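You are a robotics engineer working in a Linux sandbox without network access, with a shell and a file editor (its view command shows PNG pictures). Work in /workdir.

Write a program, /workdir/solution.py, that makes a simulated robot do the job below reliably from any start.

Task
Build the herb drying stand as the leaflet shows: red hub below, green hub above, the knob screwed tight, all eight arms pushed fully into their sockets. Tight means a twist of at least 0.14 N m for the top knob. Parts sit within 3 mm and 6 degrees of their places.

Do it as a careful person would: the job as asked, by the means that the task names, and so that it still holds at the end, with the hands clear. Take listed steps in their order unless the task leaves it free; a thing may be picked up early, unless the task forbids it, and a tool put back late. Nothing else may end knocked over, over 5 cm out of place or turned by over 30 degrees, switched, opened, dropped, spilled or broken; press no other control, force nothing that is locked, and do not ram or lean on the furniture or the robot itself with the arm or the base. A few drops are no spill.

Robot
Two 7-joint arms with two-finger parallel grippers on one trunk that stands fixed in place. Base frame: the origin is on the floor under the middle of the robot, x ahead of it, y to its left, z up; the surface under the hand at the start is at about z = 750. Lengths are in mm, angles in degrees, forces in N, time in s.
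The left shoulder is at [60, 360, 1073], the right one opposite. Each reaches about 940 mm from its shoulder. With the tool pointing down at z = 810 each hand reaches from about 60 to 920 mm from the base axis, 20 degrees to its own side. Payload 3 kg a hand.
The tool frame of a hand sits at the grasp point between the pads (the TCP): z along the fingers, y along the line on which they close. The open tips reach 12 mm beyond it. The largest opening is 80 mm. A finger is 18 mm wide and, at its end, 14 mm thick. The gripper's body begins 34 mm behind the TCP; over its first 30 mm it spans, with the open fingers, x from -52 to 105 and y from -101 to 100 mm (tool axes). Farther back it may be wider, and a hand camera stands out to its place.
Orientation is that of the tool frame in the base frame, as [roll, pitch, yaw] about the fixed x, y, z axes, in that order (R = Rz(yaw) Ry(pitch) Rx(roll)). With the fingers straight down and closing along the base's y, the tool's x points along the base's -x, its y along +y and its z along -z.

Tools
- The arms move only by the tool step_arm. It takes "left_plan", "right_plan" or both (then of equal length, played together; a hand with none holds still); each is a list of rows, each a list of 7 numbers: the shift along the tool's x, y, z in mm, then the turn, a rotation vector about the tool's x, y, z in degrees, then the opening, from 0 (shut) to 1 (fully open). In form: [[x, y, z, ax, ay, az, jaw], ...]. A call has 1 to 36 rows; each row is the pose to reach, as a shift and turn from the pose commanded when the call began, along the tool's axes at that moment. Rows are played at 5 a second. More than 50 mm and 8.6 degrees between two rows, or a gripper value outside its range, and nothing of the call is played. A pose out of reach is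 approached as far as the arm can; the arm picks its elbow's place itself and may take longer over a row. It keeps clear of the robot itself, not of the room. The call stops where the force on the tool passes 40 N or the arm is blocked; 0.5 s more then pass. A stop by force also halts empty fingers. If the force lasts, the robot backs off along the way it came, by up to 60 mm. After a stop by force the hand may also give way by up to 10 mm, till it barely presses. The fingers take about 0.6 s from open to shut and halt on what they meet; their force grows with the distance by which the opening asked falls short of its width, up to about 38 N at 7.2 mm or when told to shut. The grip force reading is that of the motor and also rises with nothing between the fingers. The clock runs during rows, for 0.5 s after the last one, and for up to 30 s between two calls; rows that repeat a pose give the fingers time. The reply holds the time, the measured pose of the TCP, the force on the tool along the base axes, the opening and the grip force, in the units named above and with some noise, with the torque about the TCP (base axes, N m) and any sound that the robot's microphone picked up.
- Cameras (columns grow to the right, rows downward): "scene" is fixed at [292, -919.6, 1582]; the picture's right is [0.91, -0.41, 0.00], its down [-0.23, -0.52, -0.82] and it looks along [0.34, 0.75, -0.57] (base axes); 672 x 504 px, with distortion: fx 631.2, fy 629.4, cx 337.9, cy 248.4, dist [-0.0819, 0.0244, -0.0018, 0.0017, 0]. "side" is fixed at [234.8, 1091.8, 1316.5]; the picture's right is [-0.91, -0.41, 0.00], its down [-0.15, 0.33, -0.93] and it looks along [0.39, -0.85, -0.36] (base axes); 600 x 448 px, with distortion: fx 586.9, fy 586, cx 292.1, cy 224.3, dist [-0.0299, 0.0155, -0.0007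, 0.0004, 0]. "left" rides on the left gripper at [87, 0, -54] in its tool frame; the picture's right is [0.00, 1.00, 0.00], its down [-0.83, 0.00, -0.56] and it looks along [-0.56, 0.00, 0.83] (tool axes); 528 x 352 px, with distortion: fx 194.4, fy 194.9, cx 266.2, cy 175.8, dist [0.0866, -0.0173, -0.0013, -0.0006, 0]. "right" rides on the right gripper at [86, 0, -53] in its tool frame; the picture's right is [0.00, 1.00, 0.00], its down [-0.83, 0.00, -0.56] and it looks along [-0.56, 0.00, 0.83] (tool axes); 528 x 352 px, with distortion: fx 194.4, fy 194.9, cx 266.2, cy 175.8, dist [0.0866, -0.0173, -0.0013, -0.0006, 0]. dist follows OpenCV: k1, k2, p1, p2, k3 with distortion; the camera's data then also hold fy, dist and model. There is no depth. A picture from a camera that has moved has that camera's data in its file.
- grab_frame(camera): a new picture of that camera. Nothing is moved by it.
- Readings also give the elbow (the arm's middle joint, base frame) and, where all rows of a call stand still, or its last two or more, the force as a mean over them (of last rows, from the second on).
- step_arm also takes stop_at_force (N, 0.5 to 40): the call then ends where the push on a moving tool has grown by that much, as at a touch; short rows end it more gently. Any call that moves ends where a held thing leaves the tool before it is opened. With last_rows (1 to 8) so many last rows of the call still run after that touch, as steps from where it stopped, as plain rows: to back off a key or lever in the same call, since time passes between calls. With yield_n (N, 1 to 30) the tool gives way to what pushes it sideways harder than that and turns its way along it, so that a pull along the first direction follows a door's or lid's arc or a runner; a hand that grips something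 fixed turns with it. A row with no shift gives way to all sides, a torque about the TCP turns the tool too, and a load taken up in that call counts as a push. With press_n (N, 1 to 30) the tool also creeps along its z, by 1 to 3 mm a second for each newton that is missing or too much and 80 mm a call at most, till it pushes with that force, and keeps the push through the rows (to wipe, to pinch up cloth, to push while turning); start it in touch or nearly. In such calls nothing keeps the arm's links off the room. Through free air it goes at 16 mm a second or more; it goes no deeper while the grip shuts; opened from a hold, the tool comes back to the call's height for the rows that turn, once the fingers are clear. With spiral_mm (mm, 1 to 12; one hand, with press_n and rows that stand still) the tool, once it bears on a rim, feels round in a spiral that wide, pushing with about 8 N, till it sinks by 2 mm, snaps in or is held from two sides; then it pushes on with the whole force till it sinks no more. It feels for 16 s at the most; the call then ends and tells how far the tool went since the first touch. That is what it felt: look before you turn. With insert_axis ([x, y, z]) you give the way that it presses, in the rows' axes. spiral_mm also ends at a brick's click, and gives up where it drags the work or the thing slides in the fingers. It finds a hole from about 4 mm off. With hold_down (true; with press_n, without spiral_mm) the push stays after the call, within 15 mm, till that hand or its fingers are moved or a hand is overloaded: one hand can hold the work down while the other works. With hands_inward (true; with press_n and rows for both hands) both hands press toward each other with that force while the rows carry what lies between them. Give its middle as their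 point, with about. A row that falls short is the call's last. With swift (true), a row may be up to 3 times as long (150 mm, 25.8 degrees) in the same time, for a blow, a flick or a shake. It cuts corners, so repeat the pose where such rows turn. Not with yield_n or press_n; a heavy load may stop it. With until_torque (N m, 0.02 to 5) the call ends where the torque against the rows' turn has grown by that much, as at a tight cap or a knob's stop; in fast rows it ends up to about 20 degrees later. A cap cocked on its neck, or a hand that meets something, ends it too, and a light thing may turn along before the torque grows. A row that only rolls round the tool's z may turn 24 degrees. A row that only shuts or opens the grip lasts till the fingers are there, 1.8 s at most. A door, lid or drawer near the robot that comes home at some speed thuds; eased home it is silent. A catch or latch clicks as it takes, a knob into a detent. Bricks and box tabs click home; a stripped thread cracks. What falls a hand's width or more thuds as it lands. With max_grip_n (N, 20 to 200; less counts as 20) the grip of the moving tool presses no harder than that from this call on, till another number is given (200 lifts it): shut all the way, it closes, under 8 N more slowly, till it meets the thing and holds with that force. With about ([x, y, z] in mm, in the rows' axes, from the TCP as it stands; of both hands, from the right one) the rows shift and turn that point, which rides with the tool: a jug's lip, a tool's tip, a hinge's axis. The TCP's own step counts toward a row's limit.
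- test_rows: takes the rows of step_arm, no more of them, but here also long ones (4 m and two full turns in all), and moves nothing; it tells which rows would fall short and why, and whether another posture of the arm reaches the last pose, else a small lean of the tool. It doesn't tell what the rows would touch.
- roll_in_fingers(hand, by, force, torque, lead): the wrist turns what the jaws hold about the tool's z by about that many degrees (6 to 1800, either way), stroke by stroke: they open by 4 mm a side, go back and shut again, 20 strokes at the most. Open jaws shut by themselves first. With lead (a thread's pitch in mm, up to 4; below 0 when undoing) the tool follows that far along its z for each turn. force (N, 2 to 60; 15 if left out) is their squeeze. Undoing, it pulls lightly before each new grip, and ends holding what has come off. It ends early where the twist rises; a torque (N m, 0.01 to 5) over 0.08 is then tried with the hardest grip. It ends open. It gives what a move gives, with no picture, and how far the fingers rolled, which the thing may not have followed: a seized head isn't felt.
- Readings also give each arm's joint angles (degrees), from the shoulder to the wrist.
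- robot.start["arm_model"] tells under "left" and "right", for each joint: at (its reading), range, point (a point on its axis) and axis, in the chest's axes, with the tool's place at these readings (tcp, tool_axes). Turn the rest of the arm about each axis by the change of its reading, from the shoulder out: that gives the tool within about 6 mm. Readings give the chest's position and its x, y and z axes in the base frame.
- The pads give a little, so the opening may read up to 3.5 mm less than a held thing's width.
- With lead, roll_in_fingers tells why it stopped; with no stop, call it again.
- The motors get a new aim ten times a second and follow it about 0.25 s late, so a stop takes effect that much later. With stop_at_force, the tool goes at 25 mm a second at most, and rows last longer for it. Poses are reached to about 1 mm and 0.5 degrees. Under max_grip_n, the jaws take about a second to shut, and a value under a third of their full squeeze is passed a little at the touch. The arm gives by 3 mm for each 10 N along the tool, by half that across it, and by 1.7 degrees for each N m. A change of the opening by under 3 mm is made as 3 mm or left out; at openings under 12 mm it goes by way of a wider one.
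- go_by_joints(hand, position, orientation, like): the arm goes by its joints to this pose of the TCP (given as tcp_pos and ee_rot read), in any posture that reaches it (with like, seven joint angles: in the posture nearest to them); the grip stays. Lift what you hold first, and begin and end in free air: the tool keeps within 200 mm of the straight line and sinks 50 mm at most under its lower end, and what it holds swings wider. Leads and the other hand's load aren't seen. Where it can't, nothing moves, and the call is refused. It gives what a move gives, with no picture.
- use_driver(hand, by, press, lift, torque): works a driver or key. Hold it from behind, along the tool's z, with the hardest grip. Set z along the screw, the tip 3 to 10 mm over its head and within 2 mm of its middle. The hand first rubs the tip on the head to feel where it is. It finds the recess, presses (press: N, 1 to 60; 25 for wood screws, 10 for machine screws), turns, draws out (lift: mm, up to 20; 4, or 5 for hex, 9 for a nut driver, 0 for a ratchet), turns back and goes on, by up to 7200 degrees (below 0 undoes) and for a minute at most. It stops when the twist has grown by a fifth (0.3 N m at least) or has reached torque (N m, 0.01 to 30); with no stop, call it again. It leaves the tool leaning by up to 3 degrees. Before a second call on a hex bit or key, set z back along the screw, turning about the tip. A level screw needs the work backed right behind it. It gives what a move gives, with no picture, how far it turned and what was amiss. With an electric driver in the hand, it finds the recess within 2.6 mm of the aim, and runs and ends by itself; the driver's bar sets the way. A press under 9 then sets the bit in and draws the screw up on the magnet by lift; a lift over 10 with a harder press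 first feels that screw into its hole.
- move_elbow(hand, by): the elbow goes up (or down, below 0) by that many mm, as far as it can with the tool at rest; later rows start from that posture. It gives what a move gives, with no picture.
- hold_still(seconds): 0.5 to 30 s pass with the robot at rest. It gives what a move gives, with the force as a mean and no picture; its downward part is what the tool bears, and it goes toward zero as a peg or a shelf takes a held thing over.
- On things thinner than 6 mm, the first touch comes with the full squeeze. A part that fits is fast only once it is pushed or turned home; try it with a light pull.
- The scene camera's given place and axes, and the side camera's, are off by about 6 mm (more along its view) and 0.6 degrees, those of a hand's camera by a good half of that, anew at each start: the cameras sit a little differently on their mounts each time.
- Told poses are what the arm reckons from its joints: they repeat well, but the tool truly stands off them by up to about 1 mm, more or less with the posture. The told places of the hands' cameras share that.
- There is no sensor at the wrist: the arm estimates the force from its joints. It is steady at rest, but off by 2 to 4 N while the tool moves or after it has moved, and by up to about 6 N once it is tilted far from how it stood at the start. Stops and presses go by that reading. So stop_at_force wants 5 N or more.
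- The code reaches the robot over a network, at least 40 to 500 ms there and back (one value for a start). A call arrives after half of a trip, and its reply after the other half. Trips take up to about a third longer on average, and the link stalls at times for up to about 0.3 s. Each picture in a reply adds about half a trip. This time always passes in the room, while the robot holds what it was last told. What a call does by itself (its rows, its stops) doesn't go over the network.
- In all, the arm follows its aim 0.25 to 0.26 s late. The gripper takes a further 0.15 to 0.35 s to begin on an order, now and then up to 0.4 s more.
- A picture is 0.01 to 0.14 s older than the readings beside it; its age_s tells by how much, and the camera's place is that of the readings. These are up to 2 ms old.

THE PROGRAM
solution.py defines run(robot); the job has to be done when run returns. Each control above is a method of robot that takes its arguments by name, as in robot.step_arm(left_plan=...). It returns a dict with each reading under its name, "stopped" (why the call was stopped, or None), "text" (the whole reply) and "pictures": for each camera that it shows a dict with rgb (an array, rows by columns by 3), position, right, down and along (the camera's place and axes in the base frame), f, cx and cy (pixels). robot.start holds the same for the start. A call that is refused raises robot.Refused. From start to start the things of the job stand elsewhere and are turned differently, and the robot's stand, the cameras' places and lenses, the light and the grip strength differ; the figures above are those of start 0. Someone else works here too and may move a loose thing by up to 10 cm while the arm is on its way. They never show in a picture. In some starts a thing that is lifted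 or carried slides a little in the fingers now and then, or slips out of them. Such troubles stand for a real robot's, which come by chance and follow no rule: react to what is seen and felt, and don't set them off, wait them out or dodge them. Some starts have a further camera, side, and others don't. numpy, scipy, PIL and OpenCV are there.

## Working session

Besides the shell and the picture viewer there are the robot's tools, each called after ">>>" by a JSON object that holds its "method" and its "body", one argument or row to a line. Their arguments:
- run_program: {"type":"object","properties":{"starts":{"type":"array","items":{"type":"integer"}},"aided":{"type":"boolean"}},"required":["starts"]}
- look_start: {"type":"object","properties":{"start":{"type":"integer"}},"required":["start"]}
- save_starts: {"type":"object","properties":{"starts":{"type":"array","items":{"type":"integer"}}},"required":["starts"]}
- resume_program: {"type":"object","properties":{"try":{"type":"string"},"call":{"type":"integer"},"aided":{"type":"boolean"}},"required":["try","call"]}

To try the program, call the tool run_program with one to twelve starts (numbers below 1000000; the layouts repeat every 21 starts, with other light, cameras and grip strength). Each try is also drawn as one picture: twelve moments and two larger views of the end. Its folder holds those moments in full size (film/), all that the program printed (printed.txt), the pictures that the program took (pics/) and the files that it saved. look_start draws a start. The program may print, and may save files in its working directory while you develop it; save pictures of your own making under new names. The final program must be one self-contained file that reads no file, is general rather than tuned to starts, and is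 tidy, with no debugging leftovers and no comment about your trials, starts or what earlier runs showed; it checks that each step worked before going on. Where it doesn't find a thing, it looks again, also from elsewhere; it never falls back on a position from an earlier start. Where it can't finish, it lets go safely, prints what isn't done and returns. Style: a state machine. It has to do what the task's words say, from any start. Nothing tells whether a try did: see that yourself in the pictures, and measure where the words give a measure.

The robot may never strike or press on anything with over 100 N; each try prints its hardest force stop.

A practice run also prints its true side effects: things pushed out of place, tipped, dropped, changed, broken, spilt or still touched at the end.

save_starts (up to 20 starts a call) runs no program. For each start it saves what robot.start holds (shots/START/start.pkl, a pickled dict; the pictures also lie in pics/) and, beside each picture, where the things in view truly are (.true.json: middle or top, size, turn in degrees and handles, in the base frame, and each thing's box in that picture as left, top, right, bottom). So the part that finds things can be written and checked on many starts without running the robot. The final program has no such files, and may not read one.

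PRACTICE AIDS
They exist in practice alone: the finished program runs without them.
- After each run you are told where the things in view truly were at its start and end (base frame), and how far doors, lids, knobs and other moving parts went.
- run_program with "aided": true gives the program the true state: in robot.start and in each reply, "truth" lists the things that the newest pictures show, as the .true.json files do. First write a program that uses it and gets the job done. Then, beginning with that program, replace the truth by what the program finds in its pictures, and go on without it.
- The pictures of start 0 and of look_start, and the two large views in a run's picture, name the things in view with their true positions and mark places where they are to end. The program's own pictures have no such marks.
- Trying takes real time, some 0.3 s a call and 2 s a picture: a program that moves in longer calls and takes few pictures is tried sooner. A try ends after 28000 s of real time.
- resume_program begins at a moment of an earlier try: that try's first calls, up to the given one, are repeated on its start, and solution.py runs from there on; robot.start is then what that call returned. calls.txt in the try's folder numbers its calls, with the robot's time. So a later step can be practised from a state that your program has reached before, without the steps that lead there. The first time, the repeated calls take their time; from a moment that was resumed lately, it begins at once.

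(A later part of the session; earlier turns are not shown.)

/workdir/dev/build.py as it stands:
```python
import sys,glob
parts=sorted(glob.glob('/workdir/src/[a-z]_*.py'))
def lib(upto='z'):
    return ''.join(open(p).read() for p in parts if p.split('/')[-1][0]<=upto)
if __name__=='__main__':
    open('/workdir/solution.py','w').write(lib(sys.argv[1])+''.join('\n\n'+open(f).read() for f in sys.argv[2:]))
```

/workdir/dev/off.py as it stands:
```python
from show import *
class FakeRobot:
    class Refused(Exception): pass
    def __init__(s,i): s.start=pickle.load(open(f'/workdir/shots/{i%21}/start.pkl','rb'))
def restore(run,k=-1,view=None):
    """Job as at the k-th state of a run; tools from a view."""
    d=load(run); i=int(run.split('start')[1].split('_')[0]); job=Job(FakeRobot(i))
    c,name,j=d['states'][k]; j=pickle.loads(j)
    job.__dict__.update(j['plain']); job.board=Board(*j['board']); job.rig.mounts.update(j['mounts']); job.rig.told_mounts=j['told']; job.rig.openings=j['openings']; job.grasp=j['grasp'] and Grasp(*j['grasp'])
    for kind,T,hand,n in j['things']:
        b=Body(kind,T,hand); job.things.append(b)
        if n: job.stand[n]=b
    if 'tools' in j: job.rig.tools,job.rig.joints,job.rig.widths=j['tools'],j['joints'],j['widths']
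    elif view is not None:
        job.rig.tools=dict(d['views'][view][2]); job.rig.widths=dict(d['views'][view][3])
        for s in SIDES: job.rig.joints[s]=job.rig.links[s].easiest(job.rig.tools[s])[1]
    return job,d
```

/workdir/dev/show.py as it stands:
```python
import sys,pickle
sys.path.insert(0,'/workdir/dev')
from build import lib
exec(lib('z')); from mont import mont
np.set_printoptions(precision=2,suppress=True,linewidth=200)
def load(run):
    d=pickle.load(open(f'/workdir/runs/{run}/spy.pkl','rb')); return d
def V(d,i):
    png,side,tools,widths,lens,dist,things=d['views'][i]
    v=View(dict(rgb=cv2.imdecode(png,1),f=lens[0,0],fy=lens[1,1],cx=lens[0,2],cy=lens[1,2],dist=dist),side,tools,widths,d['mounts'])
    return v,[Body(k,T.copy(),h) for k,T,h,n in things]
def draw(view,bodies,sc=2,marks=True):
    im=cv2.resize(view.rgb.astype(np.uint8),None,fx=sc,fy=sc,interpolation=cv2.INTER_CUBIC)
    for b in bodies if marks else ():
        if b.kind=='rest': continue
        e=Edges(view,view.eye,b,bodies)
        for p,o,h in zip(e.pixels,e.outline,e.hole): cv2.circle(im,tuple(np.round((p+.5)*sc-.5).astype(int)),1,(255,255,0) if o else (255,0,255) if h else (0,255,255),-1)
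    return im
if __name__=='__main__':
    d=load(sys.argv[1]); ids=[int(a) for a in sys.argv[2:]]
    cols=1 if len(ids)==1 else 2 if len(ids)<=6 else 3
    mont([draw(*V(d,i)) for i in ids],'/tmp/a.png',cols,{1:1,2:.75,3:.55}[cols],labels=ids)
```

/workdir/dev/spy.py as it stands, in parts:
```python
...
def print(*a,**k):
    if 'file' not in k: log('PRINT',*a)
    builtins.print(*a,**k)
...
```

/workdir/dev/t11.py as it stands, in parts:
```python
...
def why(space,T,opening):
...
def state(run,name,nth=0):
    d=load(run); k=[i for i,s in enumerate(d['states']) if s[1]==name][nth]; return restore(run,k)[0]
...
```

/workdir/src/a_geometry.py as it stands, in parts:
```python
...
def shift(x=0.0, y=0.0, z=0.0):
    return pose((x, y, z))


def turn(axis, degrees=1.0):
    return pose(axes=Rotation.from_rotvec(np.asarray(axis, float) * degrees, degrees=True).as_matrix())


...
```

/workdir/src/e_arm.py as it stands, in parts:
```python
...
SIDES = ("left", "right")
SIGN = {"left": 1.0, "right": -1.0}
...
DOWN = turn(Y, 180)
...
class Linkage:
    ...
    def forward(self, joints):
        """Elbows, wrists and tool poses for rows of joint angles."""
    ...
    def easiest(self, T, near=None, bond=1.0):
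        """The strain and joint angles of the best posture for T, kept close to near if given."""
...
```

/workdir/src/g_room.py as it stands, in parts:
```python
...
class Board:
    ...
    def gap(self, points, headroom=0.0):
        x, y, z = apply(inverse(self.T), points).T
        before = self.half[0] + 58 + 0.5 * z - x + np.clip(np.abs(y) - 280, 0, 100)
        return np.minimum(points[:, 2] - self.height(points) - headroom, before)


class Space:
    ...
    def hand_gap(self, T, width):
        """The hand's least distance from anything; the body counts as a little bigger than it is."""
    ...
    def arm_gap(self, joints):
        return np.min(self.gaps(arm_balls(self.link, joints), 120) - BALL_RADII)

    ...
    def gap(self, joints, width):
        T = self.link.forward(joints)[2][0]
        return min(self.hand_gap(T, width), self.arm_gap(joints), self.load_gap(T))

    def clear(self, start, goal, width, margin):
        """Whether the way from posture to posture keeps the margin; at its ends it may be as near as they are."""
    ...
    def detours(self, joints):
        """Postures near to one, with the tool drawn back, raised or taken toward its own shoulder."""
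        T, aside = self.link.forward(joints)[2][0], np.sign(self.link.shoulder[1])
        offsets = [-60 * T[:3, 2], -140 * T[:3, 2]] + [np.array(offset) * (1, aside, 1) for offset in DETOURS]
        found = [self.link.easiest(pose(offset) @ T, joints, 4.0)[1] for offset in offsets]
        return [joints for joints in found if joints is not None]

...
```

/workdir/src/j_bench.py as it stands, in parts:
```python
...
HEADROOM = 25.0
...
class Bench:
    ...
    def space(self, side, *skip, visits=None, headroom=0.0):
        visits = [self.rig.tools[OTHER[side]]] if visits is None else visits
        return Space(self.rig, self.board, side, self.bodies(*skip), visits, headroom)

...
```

```bash
cd /workdir/dev; cat > t12.py <<'E'
from t11 import *
import time
for run,side in (('029_start10','left'),('029_start5','right')):
    job=state(run,'recover',0); rig=job.rig
    print(run,{s:(rig.tools[s][:3,3],rig.tools[s][:3,2],rig.joints[s],rig.widths[s]) for s in SIDES})
    sp=job.space(side,headroom=HEADROOM); q=rig.joints[side]; w=rig.widths[side]
    T=rig.links[side].forward(q)[2][0]
    print(' gap',sp.hand_gap(T,w),sp.arm_gap(q),why(sp,T,w))
    P=shift(480, 420 * SIGN[side], job.board.top + 270) @ turn(Z, -60 * SIGN[side]) @ DOWN
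    for bond in (0.12,1.5,0):
        g=rig.links[side].easiest(P,q,bond)[1]; print(' goal',g,sp.gap(g,w))
    for dq in sp.detours(q): print('   detour',(rig.links[side].forward(dq)[2][0][:3,3]-T[:3,3]).round(),(dq-q).round(),round(sp.gap(dq,w),1),sp.clear(q,dq,w,14),sp.clear(dq,g,w,14))
E
OMP_NUM_THREADS=1 python3 t12.py; cd ..;  awk '/== put_in red arm 4/{p=1} p' runs/029_start10/log.txt | head -30 | cut -c1-150
```

```text
029_start10 {'left': (array([644.2, -59.3, 912.1]), array([0.53, 0.83, 0.21]), array([  58.7,   77.8,  -11. ,   46.7,  -78.1,  110.3, -165.7]), 79.5), 'right': (array([ 479.6, -420. , 1028.7]), array([-0.,  0., -1.]), array([ -6. , -18.4,  -2.1, 145. ,  -0.7,  53.5, -67.7]), 80.1)}
 gap -0.6468605332897823 41.19755599740472 board24.4(box7) thing22.6(box10 at [ 720. -136.  914.]) strain2.1 arm41.19755599740506
 goal [ -2.67 -18.42  -5.35 144.96  -2.1   53.4  -66.5 ] 50.0
 goal [ 11.7  -19.42 -19.39 144.86  -7.86  53.79 -62.  ] 50.0
 goal [ -7.66 -18.34  -0.47 144.97  -0.18  53.37 -68.  ] 50.0
   detour [-0. -0. 60.] [ 4. -9. -6.  9.  4. -3. -1.] -3.0 False False
   detour [-40.  -0. 120.] [  9. -22.  -6.  23.   4.  -1.   0.] 50.0 False False
   detour [-110.   40.   80.] [  7. -31.   4.  43.   4.   4.  14.] 50.0 False True
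   detour [-90.   0. 200.] [ 10. -35.  -1.  34.  -1.   5.  -1.] 50.0 False True
   detour [-30. 110.  90.] [ -0. -34.   0.  47.  -2.  -5.  14.] 8.4 False False
   detour [-120.  130.   10.] [  2. -34.   5.  59.   5.  -2.  27.] 18.4 False False
   detour [ -0. 200.  40.] [  2. -32. -12.  55.   0. -17.  21.] -13.9 False False
   detour [-200.  100.  160.] [  4. -54.  13.  68.   5.  11.  18.] 50.0 False True
   detour [-180.    0.  280.] [ 22. -48.  -6.  44.   1.  11.  -4.] 50.0 False True
029_start5 {'left': (array([ 669.2, -158.2, 1077.6]), array([ 0.17, -0.37, -0.91]), array([ 31.2,  36.1,  10.5,  73.3,   5.9,  49.4, -58.3]), 80.1), 'right': (array([676.8, -96.8, 908.7]), array([ 0.26, -0.96,  0.13]), array([  44.1,   67. ,   -3.2,   62.9,  -75.6,  114.2, -159.1]), 29.1)}
 gap 2.188798385117366 45.182481709561216 board27.2(box7) thing25.5(box1 at [ 669. -134.  915.]) strain0.4 arm45.182481709561216
 goal [ -2.71 -18.4   -5.31 144.95  -2.08  53.4  -66.5 ] 50.0
 goal [  7.04 -18.94 -14.83 144.89  -5.92  53.61 -63.5 ] 50.0
 goal [ -7.7  -18.32  -0.42 144.95  -0.16  53.37 -68.  ] 50.0
   detour [-16.  57.  -8.] [  9.  11. -11. -17.   9.   2.  -8.] -5.8 False False
   detour [-0.  0. 60.] [-5. -8.  8.  5. -7.  4. -2.] -3.6 False False
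   detour [-40.  -0. 120.] [  6. -20.  -4.  18.   2.   0.  -2.] -9.1 False False
   detour [-110.  -40.   80.] [  0. -28.   6.  37.   4.   3.  12.] 18.2 False False
   detour [-90.  -0. 200.] [  5. -33.   1.  29.   0.   6.  -3.] -63.0 True False
   detour [ -30. -110.   90.] [ -4. -27.  -2.  35.  -2.  -7.   7.] -19.2 False False
   detour [-120. -130.   10.] [ -4. -28.   2.  49.   4.  -6.  22.] 14.4 False False
   detour [  -0. -200.   40.] [ -3. -23. -14.  38.  -1. -20.  12.] -35.4 False False
   detour [-200. -100.  160.] [  6. -51.   2.  62.   8.   3.  13.] 23.5 False False
   detour [-180.   -0.  280.] [  7. -49.   8.  41.   1.  15.  -5.] -94.2 False False
[1099| 948.2|c396|v142] == put_in red arm 4
[1106| 956.1|c401|v143]   measure arm [143] 0.89 [75] [-0.16  0.04  1.14 -0.    1.67 -0.04]
[1106| 956.1|c401|v143]   fit [143] red [0.0] [0] [0. 0. 0. 0. 0. 0.] arm [0.95] [74] [-0.39  0.06  1.32 -0.01  1.79 -0.08]
[1106| 956.1|c401|v143]   gauge doubt 3.131
[1108| 958.0|c403|v144]   fit [144] red [0.82] [29] [-0.04 -0.03  0.38  0.1  -0.09 -1.33] arm [0.91] [77] [-0.26  0.14  1.28 -0.05  2.41 -0.04]
[1108| 958.0|c403|v144]   gauge doubt 1.479
[1115| 959.9|c404|v144]   vantage right n6 far189 rise58 head-115 lean24 5.8s
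[1120| 967.4|c407|v145]   measure arm [144, 145] 0.86 [73 92] [ 1.36 -0.23 -4.37  0.09 -6.26  0.22]
[1120| 967.4|c407|v145]   fit [144, 145] red [0.72, 0.73] [ 32 171] [-1.03  1.49  0.05  0.62  0.39  1.06] arm [0.76, 0.91] [75 93] [ 1.28 -0.2  -3.79 
[1120| 967.4|c407|v145]   gauge doubt 0.219
[1123| 969.4|c410|v147]   fit [146, 147] red [0.88, 0.47] [158  50] [-0.24 -0.38 -0.03 -0.18 -0.01  0.08] arm [0.89, 0.86] [79 75] [ 0.01 -0.    0.06 
[1123| 969.4|c410|v147]   gauge doubt 0.193
[1125| 972.0|c413|v149]   fit [148, 149] red [0.6, 0.87] [ 54 155] [-0.51 -0.32 -0.02 -0.17 -0.03  0.24] arm [0.96, 0.91] [57 73] [-0.11  0.12  0.02 -
[1125| 972.0|c413|v149]   height 12.5 told 11.9 F [ 2.7  1.3 -3.2]
[1129| 974.9|c416|v151]   fit [150, 151] red [0.62, 0.81] [ 70 130] [-0.06 -0.36  0.04 -0.15 -0.45 -0.41] arm [0.89, 0.94] [45 65] [ 0.03  0.07 -0.   
[1129| 974.9|c416|v151]   height -0.9 told -1.9 F [ 2.1  2.  -4.2]
[1139| 978.3|c420|v153]   measure red [152, 153] 0.75 [ 69 175] [-0.3   0.05  0.02  0.15  0.09 -0.49]
[1140| 978.3|c420|v153]   measure arm [152, 153] 0.90 [90 96] [ 0.21  0.23 -1.08  3.11  1.18 -0.  ]
[1140| 978.3|c420|v153] PRINT red arm 4: in place
[1140| 978.3|c420|v153] == fetch green arm 1
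[1148| 978.3|c420|v153]   plan arm [677.81 195.99 772.6 ] left c2.1 w11.1 lean80 z46 tilt10/30 gc0.0
[1158| 993.7|c423|v153]   vantage left n6 far146 rise64 head-77 lean24 5.1s
[1172| 993.7|c423|v153] PRINT fetch: no free way for the left hand
[1172| 993.7|c423|v153] == recover green arm 1
[1177| 993.7|c423|v153] PRINT recover: no free way for the left hand
[1177| 993.7|c423|v153] == recover green arm 1
[1182| 993.7|c423|v153] PRINT recover: no free way for the left hand
[1182| 993.7|c423|v153] == recover green arm 1
[1188| 993.7|c423|v153] PRINT recover: no free way for the left hand
[1188| 993.7|c423|v153] == recover green arm 1
```

View /workdir/runs/029_start10/film.png

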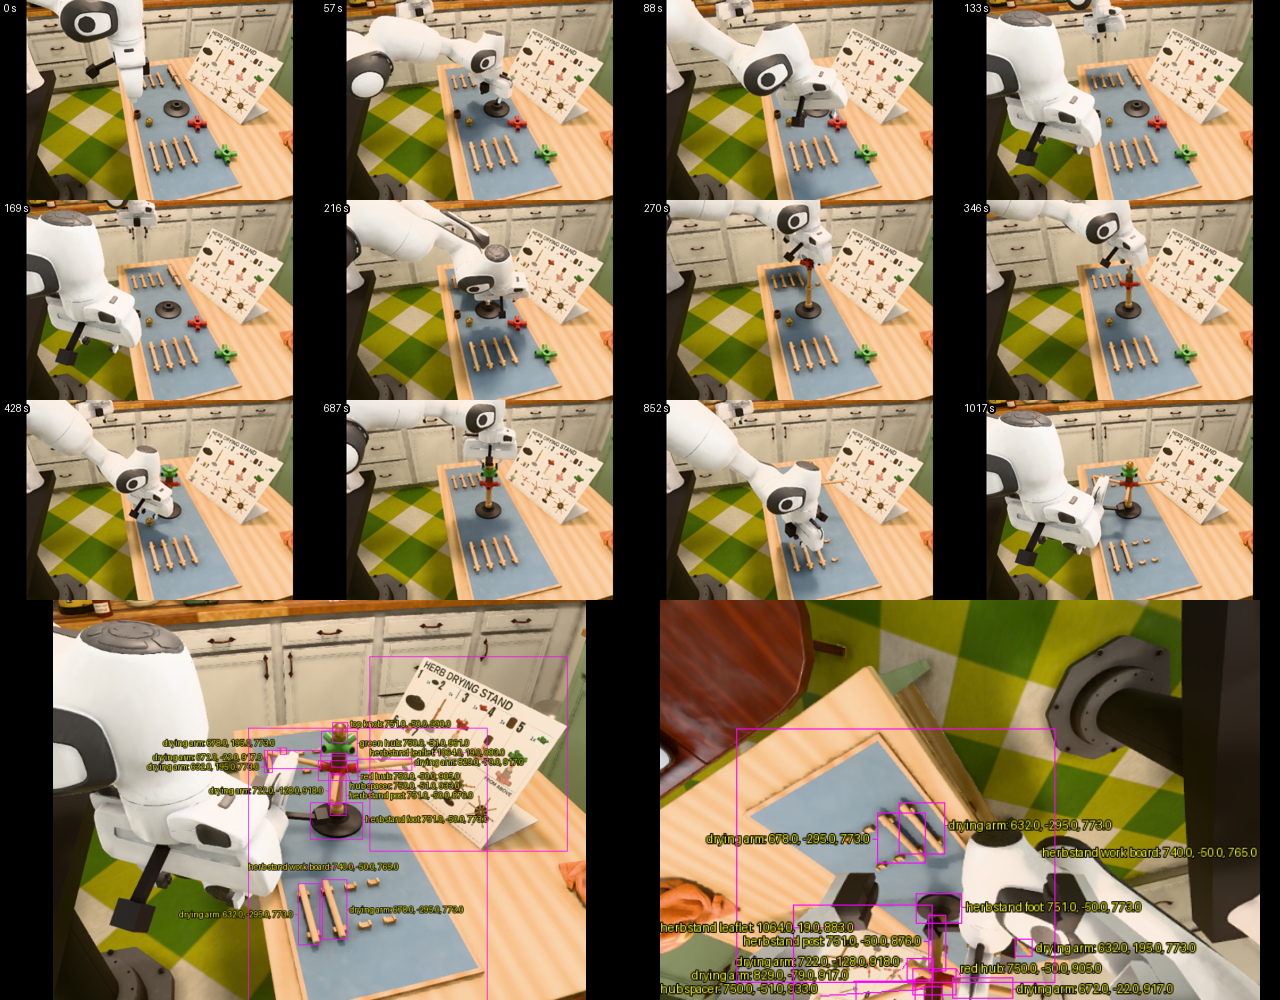

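```bash
cd /workdir; awk '/== put_in red arm 3/{p=1} /red arm 3: in place/{p=0} p' runs/029_start13/log.txt | grep -vE "measure (foot|post)|in joint|gauge" | cut -c1-235 | head -60; for s in 9 12; do grep -B6 -A0 "no longer" runs/029_start$s/log.txt | cut -c1-200; done; python3 dev/show.py 029_start11 158 159 163 164
```

```text
[ 999| 856.0|c342|v126] == put_in red arm 3
[1007| 863.3|c346|v127]   measure arm [127] 0.83 [83] [-2.36 -0.11  0.46  0.01 -0.39  0.11]
[1007| 863.3|c346|v127]   fit [127] red [0.0] [0] [0. 0. 0. 0. 0. 0.] arm [0.77] [84] [ 0.98 -0.03  0.41  0.    0.36  0.02]
[1011| 865.5|c348|v128]   measure red [128] 0.74 [45] [ 0.05  0.13 -0.33 -0.18 -0.32  0.15]
[1011| 865.5|c348|v128]   fit [128] red [0.73] [43] [ 0.04  0.19 -0.28 -0.23 -0.3   0.34] arm [0.84] [85] [ 0.55 -0.03  1.2   0.02 -2.07 -0.12]
[1016| 868.7|c349|v128]   vantage left n6 far254 rise60 head15 lean42 3.3s
[1025| 877.1|c352|v129]   measure red [128, 129] 0.72 [39 79] [ 0.57 -0.07 -0.07 -0.23  0.02  0.73]
[1025| 877.1|c352|v129]   fit [128, 129] red [0.72, 0.62] [38 78] [ 0.4   0.07 -0.04 -0.23  0.09  1.2 ] arm [0.83, 0.89] [85 95] [ 1.13  0.26 -1.68 -0.11  0.93  0.09]
[1033| 877.1|c352|v129]   vantage left n6 far245 rise75 head19 lean13 7.9s
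[1048| 885.9|c355|v130]   measure red [128, 129, 130] 0.69 [ 41  77 120] [ 0.4  -0.37 -0.09  0.16 -0.12 -0.74]
[1048| 885.9|c355|v130]   fit [128, 129, 130] red [0.54, 0.66, 0.62] [ 42  78 118] [ 0.18 -0.2  -0.11  0.11 -0.01 -0.32] arm [0.8, 0.89, 0.93] [87 95 94] [ 0.14  0.17  0.02 -0.05  0.16  0.02]
[1063| 891.9|c358|v132]   measure red [129, 131, 132] 0.72 [ 75 104  40] [ 0.34 -0.01 -0.04  0.04 -0.25 -0.1 ]
[1064| 891.9|c358|v132]   fit [129, 131, 132] red [0.61, 0.66, 0.56] [ 78 103  40] [ 0.15  0.02 -0.12 -0.01 -0.12  0.21] arm [0.89, 0.97, 0.77] [96 96 87] [ 0.11 -0.03  0.13 -0.02 -0.05  0.13]
[1073| 899.0|c361|v134]   measure red [133, 134] 0.65 [94 48] [ 0.35 -0.33 -0.09  0.46 -0.23 -0.38]
[1074| 899.0|c361|v134]   fit [133, 134] red [0.58, 0.61] [96 48] [ 0.4  -0.42  0.08  0.32 -0.13 -0.54] arm [0.99, 0.87] [83 70] [ 0.02 -0.14  0.01  0.04  0.03 -0.03]
[1074| 899.0|c361|v134]   height 11.9 told 11.8 F [ 1.9  0.6 -0.6]
[1081| 904.7|c364|v136]   measure red [135, 136] 0.62 [98 67] [ 0.1  -0.34  0.15  0.13  0.12 -0.57]
[1082| 904.7|c364|v136]   fit [135, 136] red [0.53, 0.43] [97 67] [-0.04 -0.24  0.08  0.14  0.27 -0.14] arm [0.98, 0.88] [69 58] [ 0.33 -0.19  0.15  0.01  0.05  0.22]
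[1082| 904.7|c364|v136]   height inf told -1.6 F [0.1 0.9 2.5]
[1097| 913.0|c368|v138]   measure red [137, 138] 0.74 [99 42] [-0.52  0.05 -0.06  0.49 -0.01 -0.85]
[1097| 913.0|c368|v138]   fit [137, 138] red [0.65, 0.5] [101  45] [-0.46 -0.12 -0.07  0.37  0.03 -0.82] arm [0.96, 0.79] [96 87] [ 0.06 -0.05  0.02 -0.    0.13  0.11]
[1107| 918.2|c371|v140]   measure red [139, 140] 0.64 [94 48] [ 0.32 -0.18  0.04  0.19 -0.27  0.86]
[1107| 918.2|c371|v140]   fit [139, 140] red [0.53, 0.64] [94 48] [ 0.31 -0.16  0.24  0.13 -0.1   0.45] arm [0.94, 0.88] [81 70] [ 0.03 -0.19  0.32  0.07  0.11 -0.11]
[1107| 918.2|c371|v140]   height 12.0 told 12.1 F [-0.9  1.5 -1.4]
[1117| 924.3|c374|v142]   measure red [141, 142] 0.63 [98 67] [0.06 0.35 0.6  0.09 0.   0.12]
[1117| 924.3|c374|v142]   fit [141, 142] red [0.49, 0.35] [99 67] [ 0.4   0.68  0.44  0.34 -0.13  0.09] arm [0.99, 0.92] [66 58] [ 0.1  -0.15  0.32  0.03  0.16  0.04]
[1117| 924.3|c374|v142]   height inf told -1.3 F [-0.2  0.6  1.5]
[1128| 932.9|c378|v144]   measure red [143, 144] 0.73 [102  40] [-0.2   0.17 -0.04  0.09 -0.04  0.15]
[1128| 932.9|c378|v144]   fit [143, 144] red [0.72, 0.58] [102  40] [-0.28  0.04 -0.14 -0.02  0.07  0.19] arm [0.97, 0.76] [93 87] [-0.06 -0.05  0.18  0.01  0.31  0.02]
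[1138| 938.1|c381|v146]   measure red [145, 146] 0.66 [95 49] [ 0.35 -0.2   0.01  0.26 -0.34  0.65]
[1139| 938.1|c381|v146]   fit [145, 146] red [0.54, 0.61] [95 48] [ 0.52 -0.25  0.26  0.11 -0.23  0.28] arm [0.95, 0.84] [75 68] [ 0.25 -0.09 -0.08  0.04  0.02 -0.06]
[1139| 938.1|c381|v146]   height 11.4 told 11.7 F [0.6 2.1 0.5]
[1151| 943.6|c384|v148]   measure red [147, 148] 0.62 [95 67] [ 0.27  0.59  0.53  0.35 -0.06  0.22]
[1151| 943.6|c384|v148]   fit [147, 148] red [0.51, 0.46] [95 67] [ 0.27  0.74  0.46  0.48 -0.06  0.08] arm [0.98, 0.95] [66 58] [-0.   -0.11 -0.55  0.01  0.17  0.1 ]
[1151| 943.6|c384|v148]   height inf told -1.5 F [1.1 0.7 0.4]
[1157| 951.0|c385|v148] PRINT put_in: the red arm 3 does not go in
[1157| 951.0|c385|v148] == recover red arm 3
[1168| 959.5|c389|v148]   vantage left n6 far235 rise54 head60 lean15 4.6s
[1178| 965.2|c391|v149]   vantage left n6 far203 rise66 head-119 lean20 5.0s
[1186| 971.9|c394|v150]   vantage left n6 far224 rise53 head139 lean45 2.2s
[1200| 981.6|c397|v151] == put_in red arm 3
[1210| 997.7|c403|v152]   measure arm [152] 0.77 [85] [-0.34 -0.11 -0.87  0.02  2.48  0.04]
[1211| 997.7|c403|v152]   fit [152] red [0.0] [0] [0. 0. 0. 0. 0. 0.] arm [0.79] [85] [-0.11 -0.11  0.54  0.04 -1.24 -0.16]
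[1212| 999.8|c405|v153]   fit [153] red [0.85] [29] [-0.3   0.16 -0.03 -0.21 -0.73  0.17] arm [0.81] [85] [-0.2  -0.04  0.91  0.02 -1.05 -0.11]
[1216| 999.8|c405|v153]   vantage left n6 far259 rise64 head24 lean19 3.6s
[1222|1007.7|c408|v154]   measure red [153, 154] 0.63 [29 76] [ 0.44 -0.11 -0.18  0.1  -0.04  0.25]
[1222|1007.7|c408|v154]   fit [153, 154] red [0.79, 0.45] [30 76] [ 0.17  0.02 -0.2   0.1   0.02  0.18] arm [0.8, 0.91] [85 93] [ 0.31  0.09 -0.48 -0.03 -0.05  0.04]
[1222|1007.7|c408|v154] PRINT put_in: the red and the arm are not clearly seen together
[1222|1007.7|c408|v154] == recover red arm 3
[1233|1018.6|c412|v154]   vantage left n6 far197 rise59 head73 lean18 3.8s
[1241|1024.9|c415|v155]   vantage left n6 far212 rise51 head-144 lean52 2.6s
[1253|1032.3|c418|v156]   vantage left n6 far232 rise44 head137 lean24 4.8s
[1270|1042.0|c421|v157] == put_in red arm 3
[1280|1057.2|c427|v158]   measure arm [158] 0.89 [84] [-0.5  -0.2   1.35  0.09 -1.43 -0.21]
[1280|1057.2|c427|v158]   fit [158] red [0.0] [0] [0. 0. 0. 0. 0. 0.] arm [0.88] [83] [-0.31 -0.07  0.47  0.02  0.32  0.02]
[1282|1059.4|c429|v159]   fit [159] red [0.77] [62] [ 0.33  0.15 -0.58 -0.17 -0.67  0.38] arm [0.84] [84] [ 0.05  0.17 -0.55 -0.09  0.14  0.06]
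[1286|1059.4|c429|v159]   vantage left n6 far243 rise57 head40 lean31 4.2s
[1297|1067.7|c432|v160]   measure red [159, 160] 0.73 [63 92] [ 0.24 -0.27 -0.3   0.1   0.05 -0.23]
[1297|1067.7|c432|v160]   fit [159, 160] red [0.8, 0.67] [63 91] [-0.06 -0.28 -0.4   0.05  0.16  0.01] arm [0.78, 0.83] [85 84] [ 0.65  0.17 -1.35 -0.09  1.44  0.16]
[1301|1067.7|c432|v160]   vantage left n6 far245 rise73 head17 lean22 3.9s
[ 447| 241.4|c91|v30] == fetch red
[ 455| 251.2|c93|v30]   vantage right n6 far136 rise67 head149 lean11 5.1s
[ 458| 255.9|c95|v31]   measure red [31] 0.94 [266] [-0.09  1.95  0.2   0.15  0.37  0.  ]
[ 458| 255.9|c95|v31]   located red [ 837.61 -199.38  772.17] [ 0.   -0.01  1.  ]
[ 458| 255.9|c95|v31]   plan red [ 837.61 -199.38  772.17] right c2.1 w42.8 lean8 z17 tilt7/8 gc1.7
[ 462| 261.1|c98|v32]   measure red [31, 32] 0.51 [269 266] [ 0.28  0.13  0.44  0.26 -0.15  0.03]
[ 462| 261.1|c98|v32] PRINT fetch: the red is no longer where it was
[ 446| 227.4|c94|v31] == fetch red
[ 452| 235.3|c96|v31]   vantage right n6 far135 rise72 head-103 lean7 2.5s
[ 453| 238.4|c98|v32]   measure red [32] 0.93 [279] [0.13 0.69 0.55 0.04 0.78 0.11]
[ 454| 238.4|c98|v32]   located red [ 880.35 -184.31  772.56] [ 0.01 -0.    1.  ]
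[ 454| 238.4|c98|v32]   plan red [ 880.35 -184.31  772.56] right c5.2 w42.8 lean22 z17 tilt22/22 gc1.7
[ 462| 245.7|c103|v33]   measure red [32, 33] 0.48 [281 275] [-0.05 -0.08  0.42  0.4   0.03  0.06]
[ 462| 245.7|c103|v33] PRINT fetch: the red is no longer where it was
```

View /tmp/a.png

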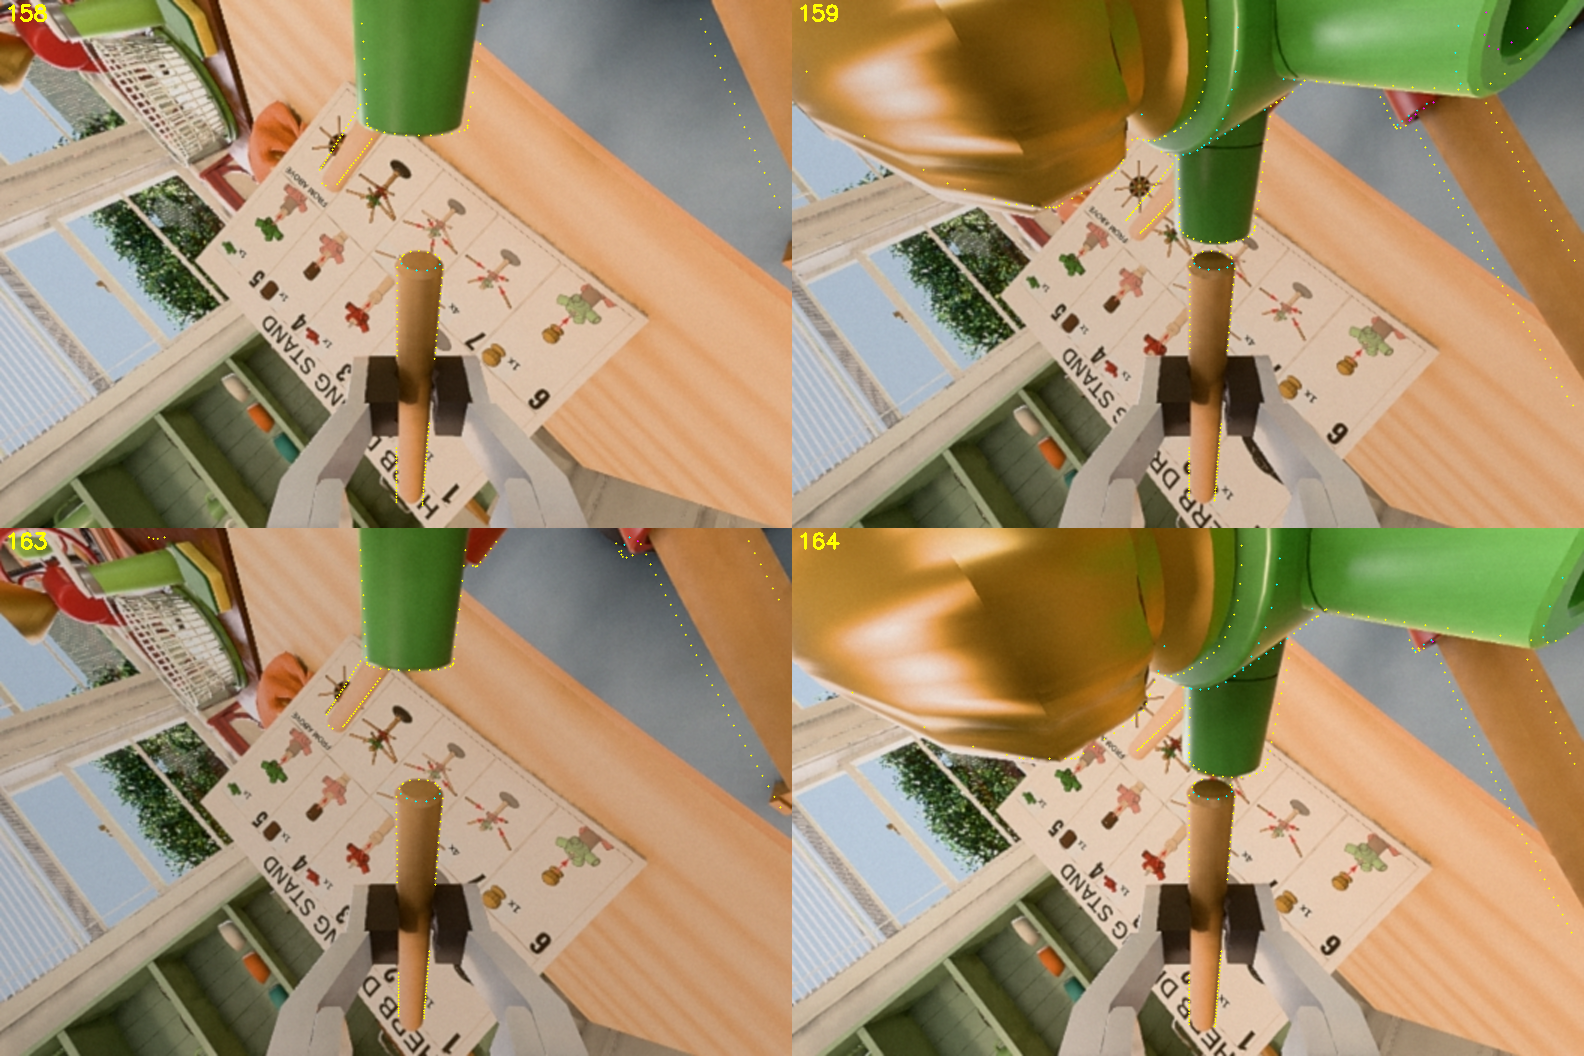

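```bash
cd /workdir && wc -l src/* && cat src/a_geometry.py src/b_shape.py src/c_parts.py
```

```text
    76 src/a_geometry.py
   129 src/b_shape.py
   112 src/c_parts.py
   248 src/d_vision.py
    90 src/e_arm.py
    72 src/f_rig.py
   169 src/g_room.py
   176 src/h_find.py
   191 src/i_plan.py
   220 src/j_bench.py
   439 src/k_skills.py
   190 src/l_job.py
  2112 total
from collections import Counter
from contextlib import suppress
from functools import lru_cache
from itertools import product
from operator import itemgetter
from typing import NamedTuple

import cv2
import numpy as np
from scipy.sparse.csgraph import dijkstra
from scipy.spatial import cKDTree
from scipy.spatial.distance import cdist
from scipy.spatial.transform import Rotation

X, Y, Z = np.eye(3)
first = itemgetter(0)
inverse = np.linalg.inv


# ----------------------------------------------------------------------------
# Poses: 4 x 4 matrices, lengths in mm, angles in degrees
# ----------------------------------------------------------------------------

def unit(v):
    v = np.asarray(v, float)
    return v / np.maximum(np.linalg.norm(v, axis=-1, keepdims=True), 1e-12)


def pose(place=(0, 0, 0), axes=None):
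    T = np.eye(4)
    T[:3, 3] = place
    if axes is not None:
        T[:3, :3] = axes
    return T


def shift(x=0.0, y=0.0, z=0.0):
    return pose((x, y, z))


def turn(axis, degrees=1.0):
    return pose(axes=Rotation.from_rotvec(np.asarray(axis, float) * degrees, degrees=True).as_matrix())


def nudge(step):
    """The pose of a shift and a rotation vector."""
    return pose(step[:3]) @ turn(step[3:])


def between(A, B):
    """Shift and rotation vector that lead from pose A to pose B, in A's axes."""
    T = inverse(A) @ B
    return np.r_[T[:3, 3], Rotation.from_matrix(T[:3, :3]).as_rotvec(degrees=True)]


def apply(T, points):
    return np.asarray(points, float) @ T[:3, :3].T + T[:3, 3]


def angle(a, b):
    return np.degrees(np.arccos(np.clip(unit(a) @ unit(b), -1, 1)))


def heading(v):
    return np.degrees(np.arctan2(v[1], v[0]))


def wrap(degrees, period=360.0):
    return (degrees + period / 2) % period - period / 2


def frame(place, z, x):
    """The pose whose z axis is z and whose x axis is as near to x as can be."""
    z = unit(z)
    y = unit(np.cross(z, x))
    return pose(place, np.column_stack([np.cross(y, z), y, z]))


# ----------------------------------------------------------------------------
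# Shapes: solids that hide things, and the edges that they show in a picture
# ----------------------------------------------------------------------------

CREASE, HOLE, SMOOTH = 0, 1, 2   # a smooth edge shows only as part of the outline


class Shape:
    def __init__(self, colour, spacing=2.0, roughness=0.0):
        self.colour = colour
        self.spacing = spacing           # of the edge points
        self.roughness = roughness       # how far the real outline strays from this one
        self.marks = np.zeros((0, 10))   # point, tangent, way into the hole, kind
        self.rings = np.zeros((0, 8))    # centre, axis, radius, slope
        self.cones = np.zeros((0, 9))    # base, axis, length, radius, slope
        self.boxes = np.zeros((0, 15))   # centre, three axes, half sizes

    def _steps(self, length, least=1):
        n = max(least, int(round(length / self.spacing)))
        return (np.arange(n) + 0.5) / n

    def _mark(self, T, points, tangents, inward, kind):
        R = T[:3, :3].T
        rows = np.column_stack([apply(T, points), tangents @ R, inward @ R, np.full(len(points), kind)])
        self.marks = np.vstack([self.marks, rows])

    def line(self, T, a, b, kind=CREASE, inward=Z):
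        a, b = np.asarray(a, float), np.asarray(b, float)
        spacing = 0.5 if kind == HOLE else 1.0
        s = 0.08 + 0.84 * self._steps(np.linalg.norm(b - a) / spacing, 2)[:, None]
        self._mark(T, a + s * (b - a), np.tile(unit(b - a), (len(s), 1)), np.tile(inward, (len(s), 1)), kind)

    def circle(self, T, z, r, kind=CREASE):
        a = 2 * np.pi * self._steps(2 * np.pi * r, 12)
        out = np.column_stack([np.cos(a), np.sin(a), 0 * a])
        self._mark(T, r * out + z * Z, np.cross(Z, out), -out, kind)

    def square_hole(self, T, z, half):
        for k in range(4):
            self.line(T @ turn(Z, 90 * k), (half, -half, z), (half, half, z), HOLE, -X)

    def turned(self, T, profile, sharp=(), smooth=(), outline=True):
        """A solid of revolution about T's z from (z, radius) pairs; sharp and smooth list those that show as rims."""
        for (z0, r0), (z1, r1) in zip(profile, profile[1:]):
            if z1 - z0 < 1e-6:
                continue
            slope = (r1 - r0) / (z1 - z0)
            self.cones = np.vstack([self.cones, np.r_[apply(T, z0 * Z), T[:3, 2], z1 - z0, r0, slope]])
            for s in self._steps(z1 - z0) if outline else ():
                ring = np.r_[apply(T, (z0 + s * (z1 - z0)) * Z), T[:3, 2], r0 + s * (r1 - r0), slope]
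                self.rings = np.vstack([self.rings, ring])
        for k in sharp:
            self.circle(T, *profile[k])
        for k in smooth:
            self.circle(T, *profile[k], SMOOTH)

    def block(self, T, low, high, edges=True):
        low, high = np.asarray(low, float), np.asarray(high, float)
        self.boxes = np.vstack([self.boxes, np.r_[apply(T, (low + high) / 2), T[:3, :3].T.ravel(), (high - low) / 2]])
        for k in range(3) if edges else ():
            for u in (low, high):
                for v in (low, high):
                    a = low.copy()
                    a[(k + 1) % 3], a[(k + 2) % 3] = u[(k + 1) % 3], v[(k + 2) % 3]
                    b = a.copy()
                    b[k] = high[k]
                    self.line(T, a, b)

    def edges(self, eye):
        """Edge points as seen from eye (own frame): rows like marks, and which of them exist."""
        centre, axis, r, slope = self.rings[:, :3], self.rings[:, 3:6], self.rings[:, 6:7], self.rings[:, 7:]
        d = centre - eye
        along = np.sum(d * axis, 1, keepdims=True)
        across = d - along * axis
        cos = (slope * along - r) / np.maximum(np.linalg.norm(across, axis=1, keepdims=True), 1e-6)
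        real = np.abs(cos[:, 0]) < 0.98
        cos = np.clip(cos, -1, 1)
        rows = [self.marks]
        for sign in (1, -1):
            out = cos * unit(across) + sign * np.sqrt(1 - cos ** 2) * np.cross(axis, unit(across))
            rows.append(np.column_stack([centre + r * out, unit(axis + slope * out), -out, 0 * r]))
        return np.vstack(rows), np.r_[np.ones(len(self.marks), bool), real, real]

    def hit(self, eye, rays, reach, grow=0.0):
        """Which of the unit rays from eye meet the shape within reach, the shape grown by some mm."""
        found = np.zeros(len(rays), bool)
        reach = np.broadcast_to(reach, len(rays))[:, None]
        if len(self.cones):
            axis, length, radius, slope = self.cones[:, 3:6], *self.cones[:, 6:].T
            e = eye - self.cones[:, :3]
            z0 = np.sum(e * axis, 1)
            dz = rays @ axis.T
            dz = np.where(np.abs(dz) < 1e-9, 1e-9, dz)
            ta, tb = (-grow - z0) / dz, (length + grow - z0) / dz
            t0, t1 = np.maximum(np.minimum(ta, tb), 0), np.minimum(np.maximum(ta, tb), reach)
            r0 = radius + grow * np.hypot(1, slope) + slope * z0
            a = 1 - dz ** 2 * (1 + slope ** 2)
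            b = rays @ e.T - z0 * dz - r0 * slope * dz
            c = np.sum(e * e, 1) - z0 ** 2 - r0 ** 2
            mid = np.minimum(np.maximum(-b / np.where(np.abs(a) < 1e-9, 1e-9, a), t0), t1)
            inside = np.min([(a * t + 2 * b) * t + c for t in (t0, t1, mid)], axis=0) < 0
            found |= np.any(inside & (t0 < t1) & (length + 2 * grow > 0), 1)
        for box in self.boxes:
            axes, half = box[3:12].reshape(3, 3), box[12:] + grow
            e, d = axes @ (eye - box[:3]), rays @ axes.T
            d = np.where(np.abs(d) < 1e-9, 1e-9, d)
            ta, tb = (-half - e) / d, (half - e) / d
            found |= np.maximum(np.minimum(ta, tb).max(1), 0) < np.minimum(np.maximum(ta, tb).min(1), reach[:, 0])
        return found

    def cloud(self, spacing=6.0):
        """Points all over the surface."""
        def spread(low, high):
            return np.linspace(low, high, int(np.ceil((high - low) / spacing)) + 1)
        points = []
        for cone in self.cones:
            length, radius, slope = cone[6:]
            T = frame(cone[:3], cone[3:6], X + 0.37 * Y + 0.11 * Z)
            for z in spread(0, length * np.hypot(1, slope)) / np.hypot(1, slope):
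                r = radius + slope * z
                a = spread(0, 2 * np.pi * r)[1:] / r
                points.append(apply(T, np.column_stack([r * np.cos(a), r * np.sin(a), z + 0 * a])))
        for box in self.boxes:
            grid = np.stack(np.meshgrid(*[spread(-h, h) for h in box[12:]]), -1).reshape(-1, 3)
            skin = grid[np.any(np.abs(grid) > box[12:] - 1e-6, 1)]
            points.append(box[:3] + skin @ box[3:12].reshape(3, 3))
        return np.vstack(points)


# ----------------------------------------------------------------------------
# The kit and the gripper. Each part's z is its axis, its origin at its lower end.
# ----------------------------------------------------------------------------

HERE = np.eye(4)
HUBS = ("red", "green")
ARM_LENGTH = 130.0
SOCKET_RISE = 15.0
SOCKET_DEPTH = 18.3
POST_SQUARE_TOP, POST_TOP = 209.0, 221.0
SEAT = {"post": 6.0, "red": 133.0, "spacer": 159.0, "green": 189.0, "knob": 215.0}   # heights over the foot's sole


def socket(hub, k):
    """The mouth of a hub's socket in the hub's frame: z points out of it, x upward."""
    bearing = 90 * k + (45 if hub == "green" else 0)
    return turn(Z, bearing) @ shift(z=6.0) @ turn(Y, 90 - SOCKET_RISE) @ turn(Z, 180) @ shift(z=40.0)


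def foot_shape():
    s = Shape("iron", 3.0)
    s.turned(HERE, [(0, 60.3), (3.5, 60.3), (14, 28), (20, 20.7), (28, 20.7)], sharp=(0, 1, 4))
    s.square_hole(HERE, 28, 9.1)
    return s


def post_shape():
    s = Shape("wood")
    s.block(HERE, (-8.9, -8.9, 0), (8.9, 8.9, 22))
    s.turned(HERE, [(22, 15), (34, 15), (40, 11.2), (68, 12.6), (109.5, 10.6), (115.3, 15), (127, 15)], sharp=(0, 6))
    s.block(HERE, (-7, -7, 127), (7, 7, POST_SQUARE_TOP))
    s.turned(HERE, [(POST_SQUARE_TOP, 2.7), (POST_TOP, 2.7)], outline=False)
    return s


def hub_shape(colour):
    s = Shape(colour)
    s.turned(HERE, [(0, 16.9), (26, 16.9)], sharp=(0, 1))
    for z in (0, 26):
        s.square_hole(HERE, z, 7.25)
    for k in range(4):
        s.turned(socket(colour, k), [(-25, 9.25), (0, 9.25)], sharp=(1,))
        s.circle(socket(colour, k), 0, 6.25, HOLE)
    return s


def spacer_shape():
    s = Shape("brown")
    s.turned(HERE, [(0, 14.9), (30, 14.9)], sharp=(0, 1))
    for z in (0, 30):
        s.circle(HERE, z, 10.45, HOLE)
    return s


def knob_shape():
    s = Shape("brass", 1.5, 0.45)
    collar = [(0, 13), (3.6, 13), (3.6, 9), (10.2, 9)]
    head = [(10.2, 11.8), (14.5, 14.4), (23, 14.7), (27, 12.2), (30.5, 8.2), (34.2, 0.5)]
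    s.turned(HERE, collar + head, sharp=(0,), smooth=(1, 4, 5, 6, 7, 8))
    return s


def arm_shape():
    s = Shape("wood", 2.5)
    s.turned(HERE, [(0, 5.2), (0.8, 6), (ARM_LENGTH - 0.8, 6), (ARM_LENGTH, 5.2)], sharp=(0, 3))
    return s


def rest_shape():
    s = Shape("wood")
    s.block(HERE, (-14, -14, -5), (1, 14, 5), edges=False)
    return s


def gripper_shape(width, camera=True):
    """The hand in its tool frame; the first two boxes are the finger tips."""
    s = Shape("rubber", 1.0)
    for low, high in (((-9.5, 0, -7), (9.5, 14, 12)), ((-10, 7, -22), (10, 22, -7)), ((-11, 3, -34), (11, 27, -22))):
        for T in (HERE, turn(Z, 180)):
            s.block(T @ shift(y=width / 2), low, high, edges=False)
    s.block(HERE, (-22, -96, -45), (22, 96, -34), edges=False)
    s.block(HERE, (-31, -102, -100), (31, 102, -45), edges=False)
    s.block(HERE, (-53, -20, -82), (-31, 20, -38), edges=False)
    s.block(HERE, (-55, -55, -160), (55, 55, -100), edges=False)
    if camera:
        s.block(HERE, (68, -15, -78), (108, 15, -38), edges=False)
        s.block(HERE, (31, -6, -92), (70, 6, -58), edges=False)
    return s


SHAPES = {"foot": foot_shape(), "post": post_shape(), "red": hub_shape("red"), "green": hub_shape("green"),
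          "spacer": spacer_shape(), "knob": knob_shape(), "arm": arm_shape(), "rest": rest_shape()}
CLOUDS = {kind: shape.cloud() for kind, shape in SHAPES.items()}
MIDDLE = {"foot": 10.0, "post": 100.0, "red": 13.0, "green": 13.0, "spacer": 15.0, "knob": 17.0,
          "arm": ARM_LENGTH / 2, "rest": 0.0}


class Body:
    """A thing and its pose: in the base frame, or in the tool frame of the hand that holds it."""

    def __init__(self, kind, T, hand=None, shape=None):
        self.kind, self.T, self.hand = kind, T, hand
        self.shape = shape or SHAPES[kind]

    def placed(self, tools):
        return self.T if self.hand is None else tools[self.hand] @ self.T

    @property
    def middle(self):
        return apply(self.T, MIDDLE[self.kind] * Z)
```

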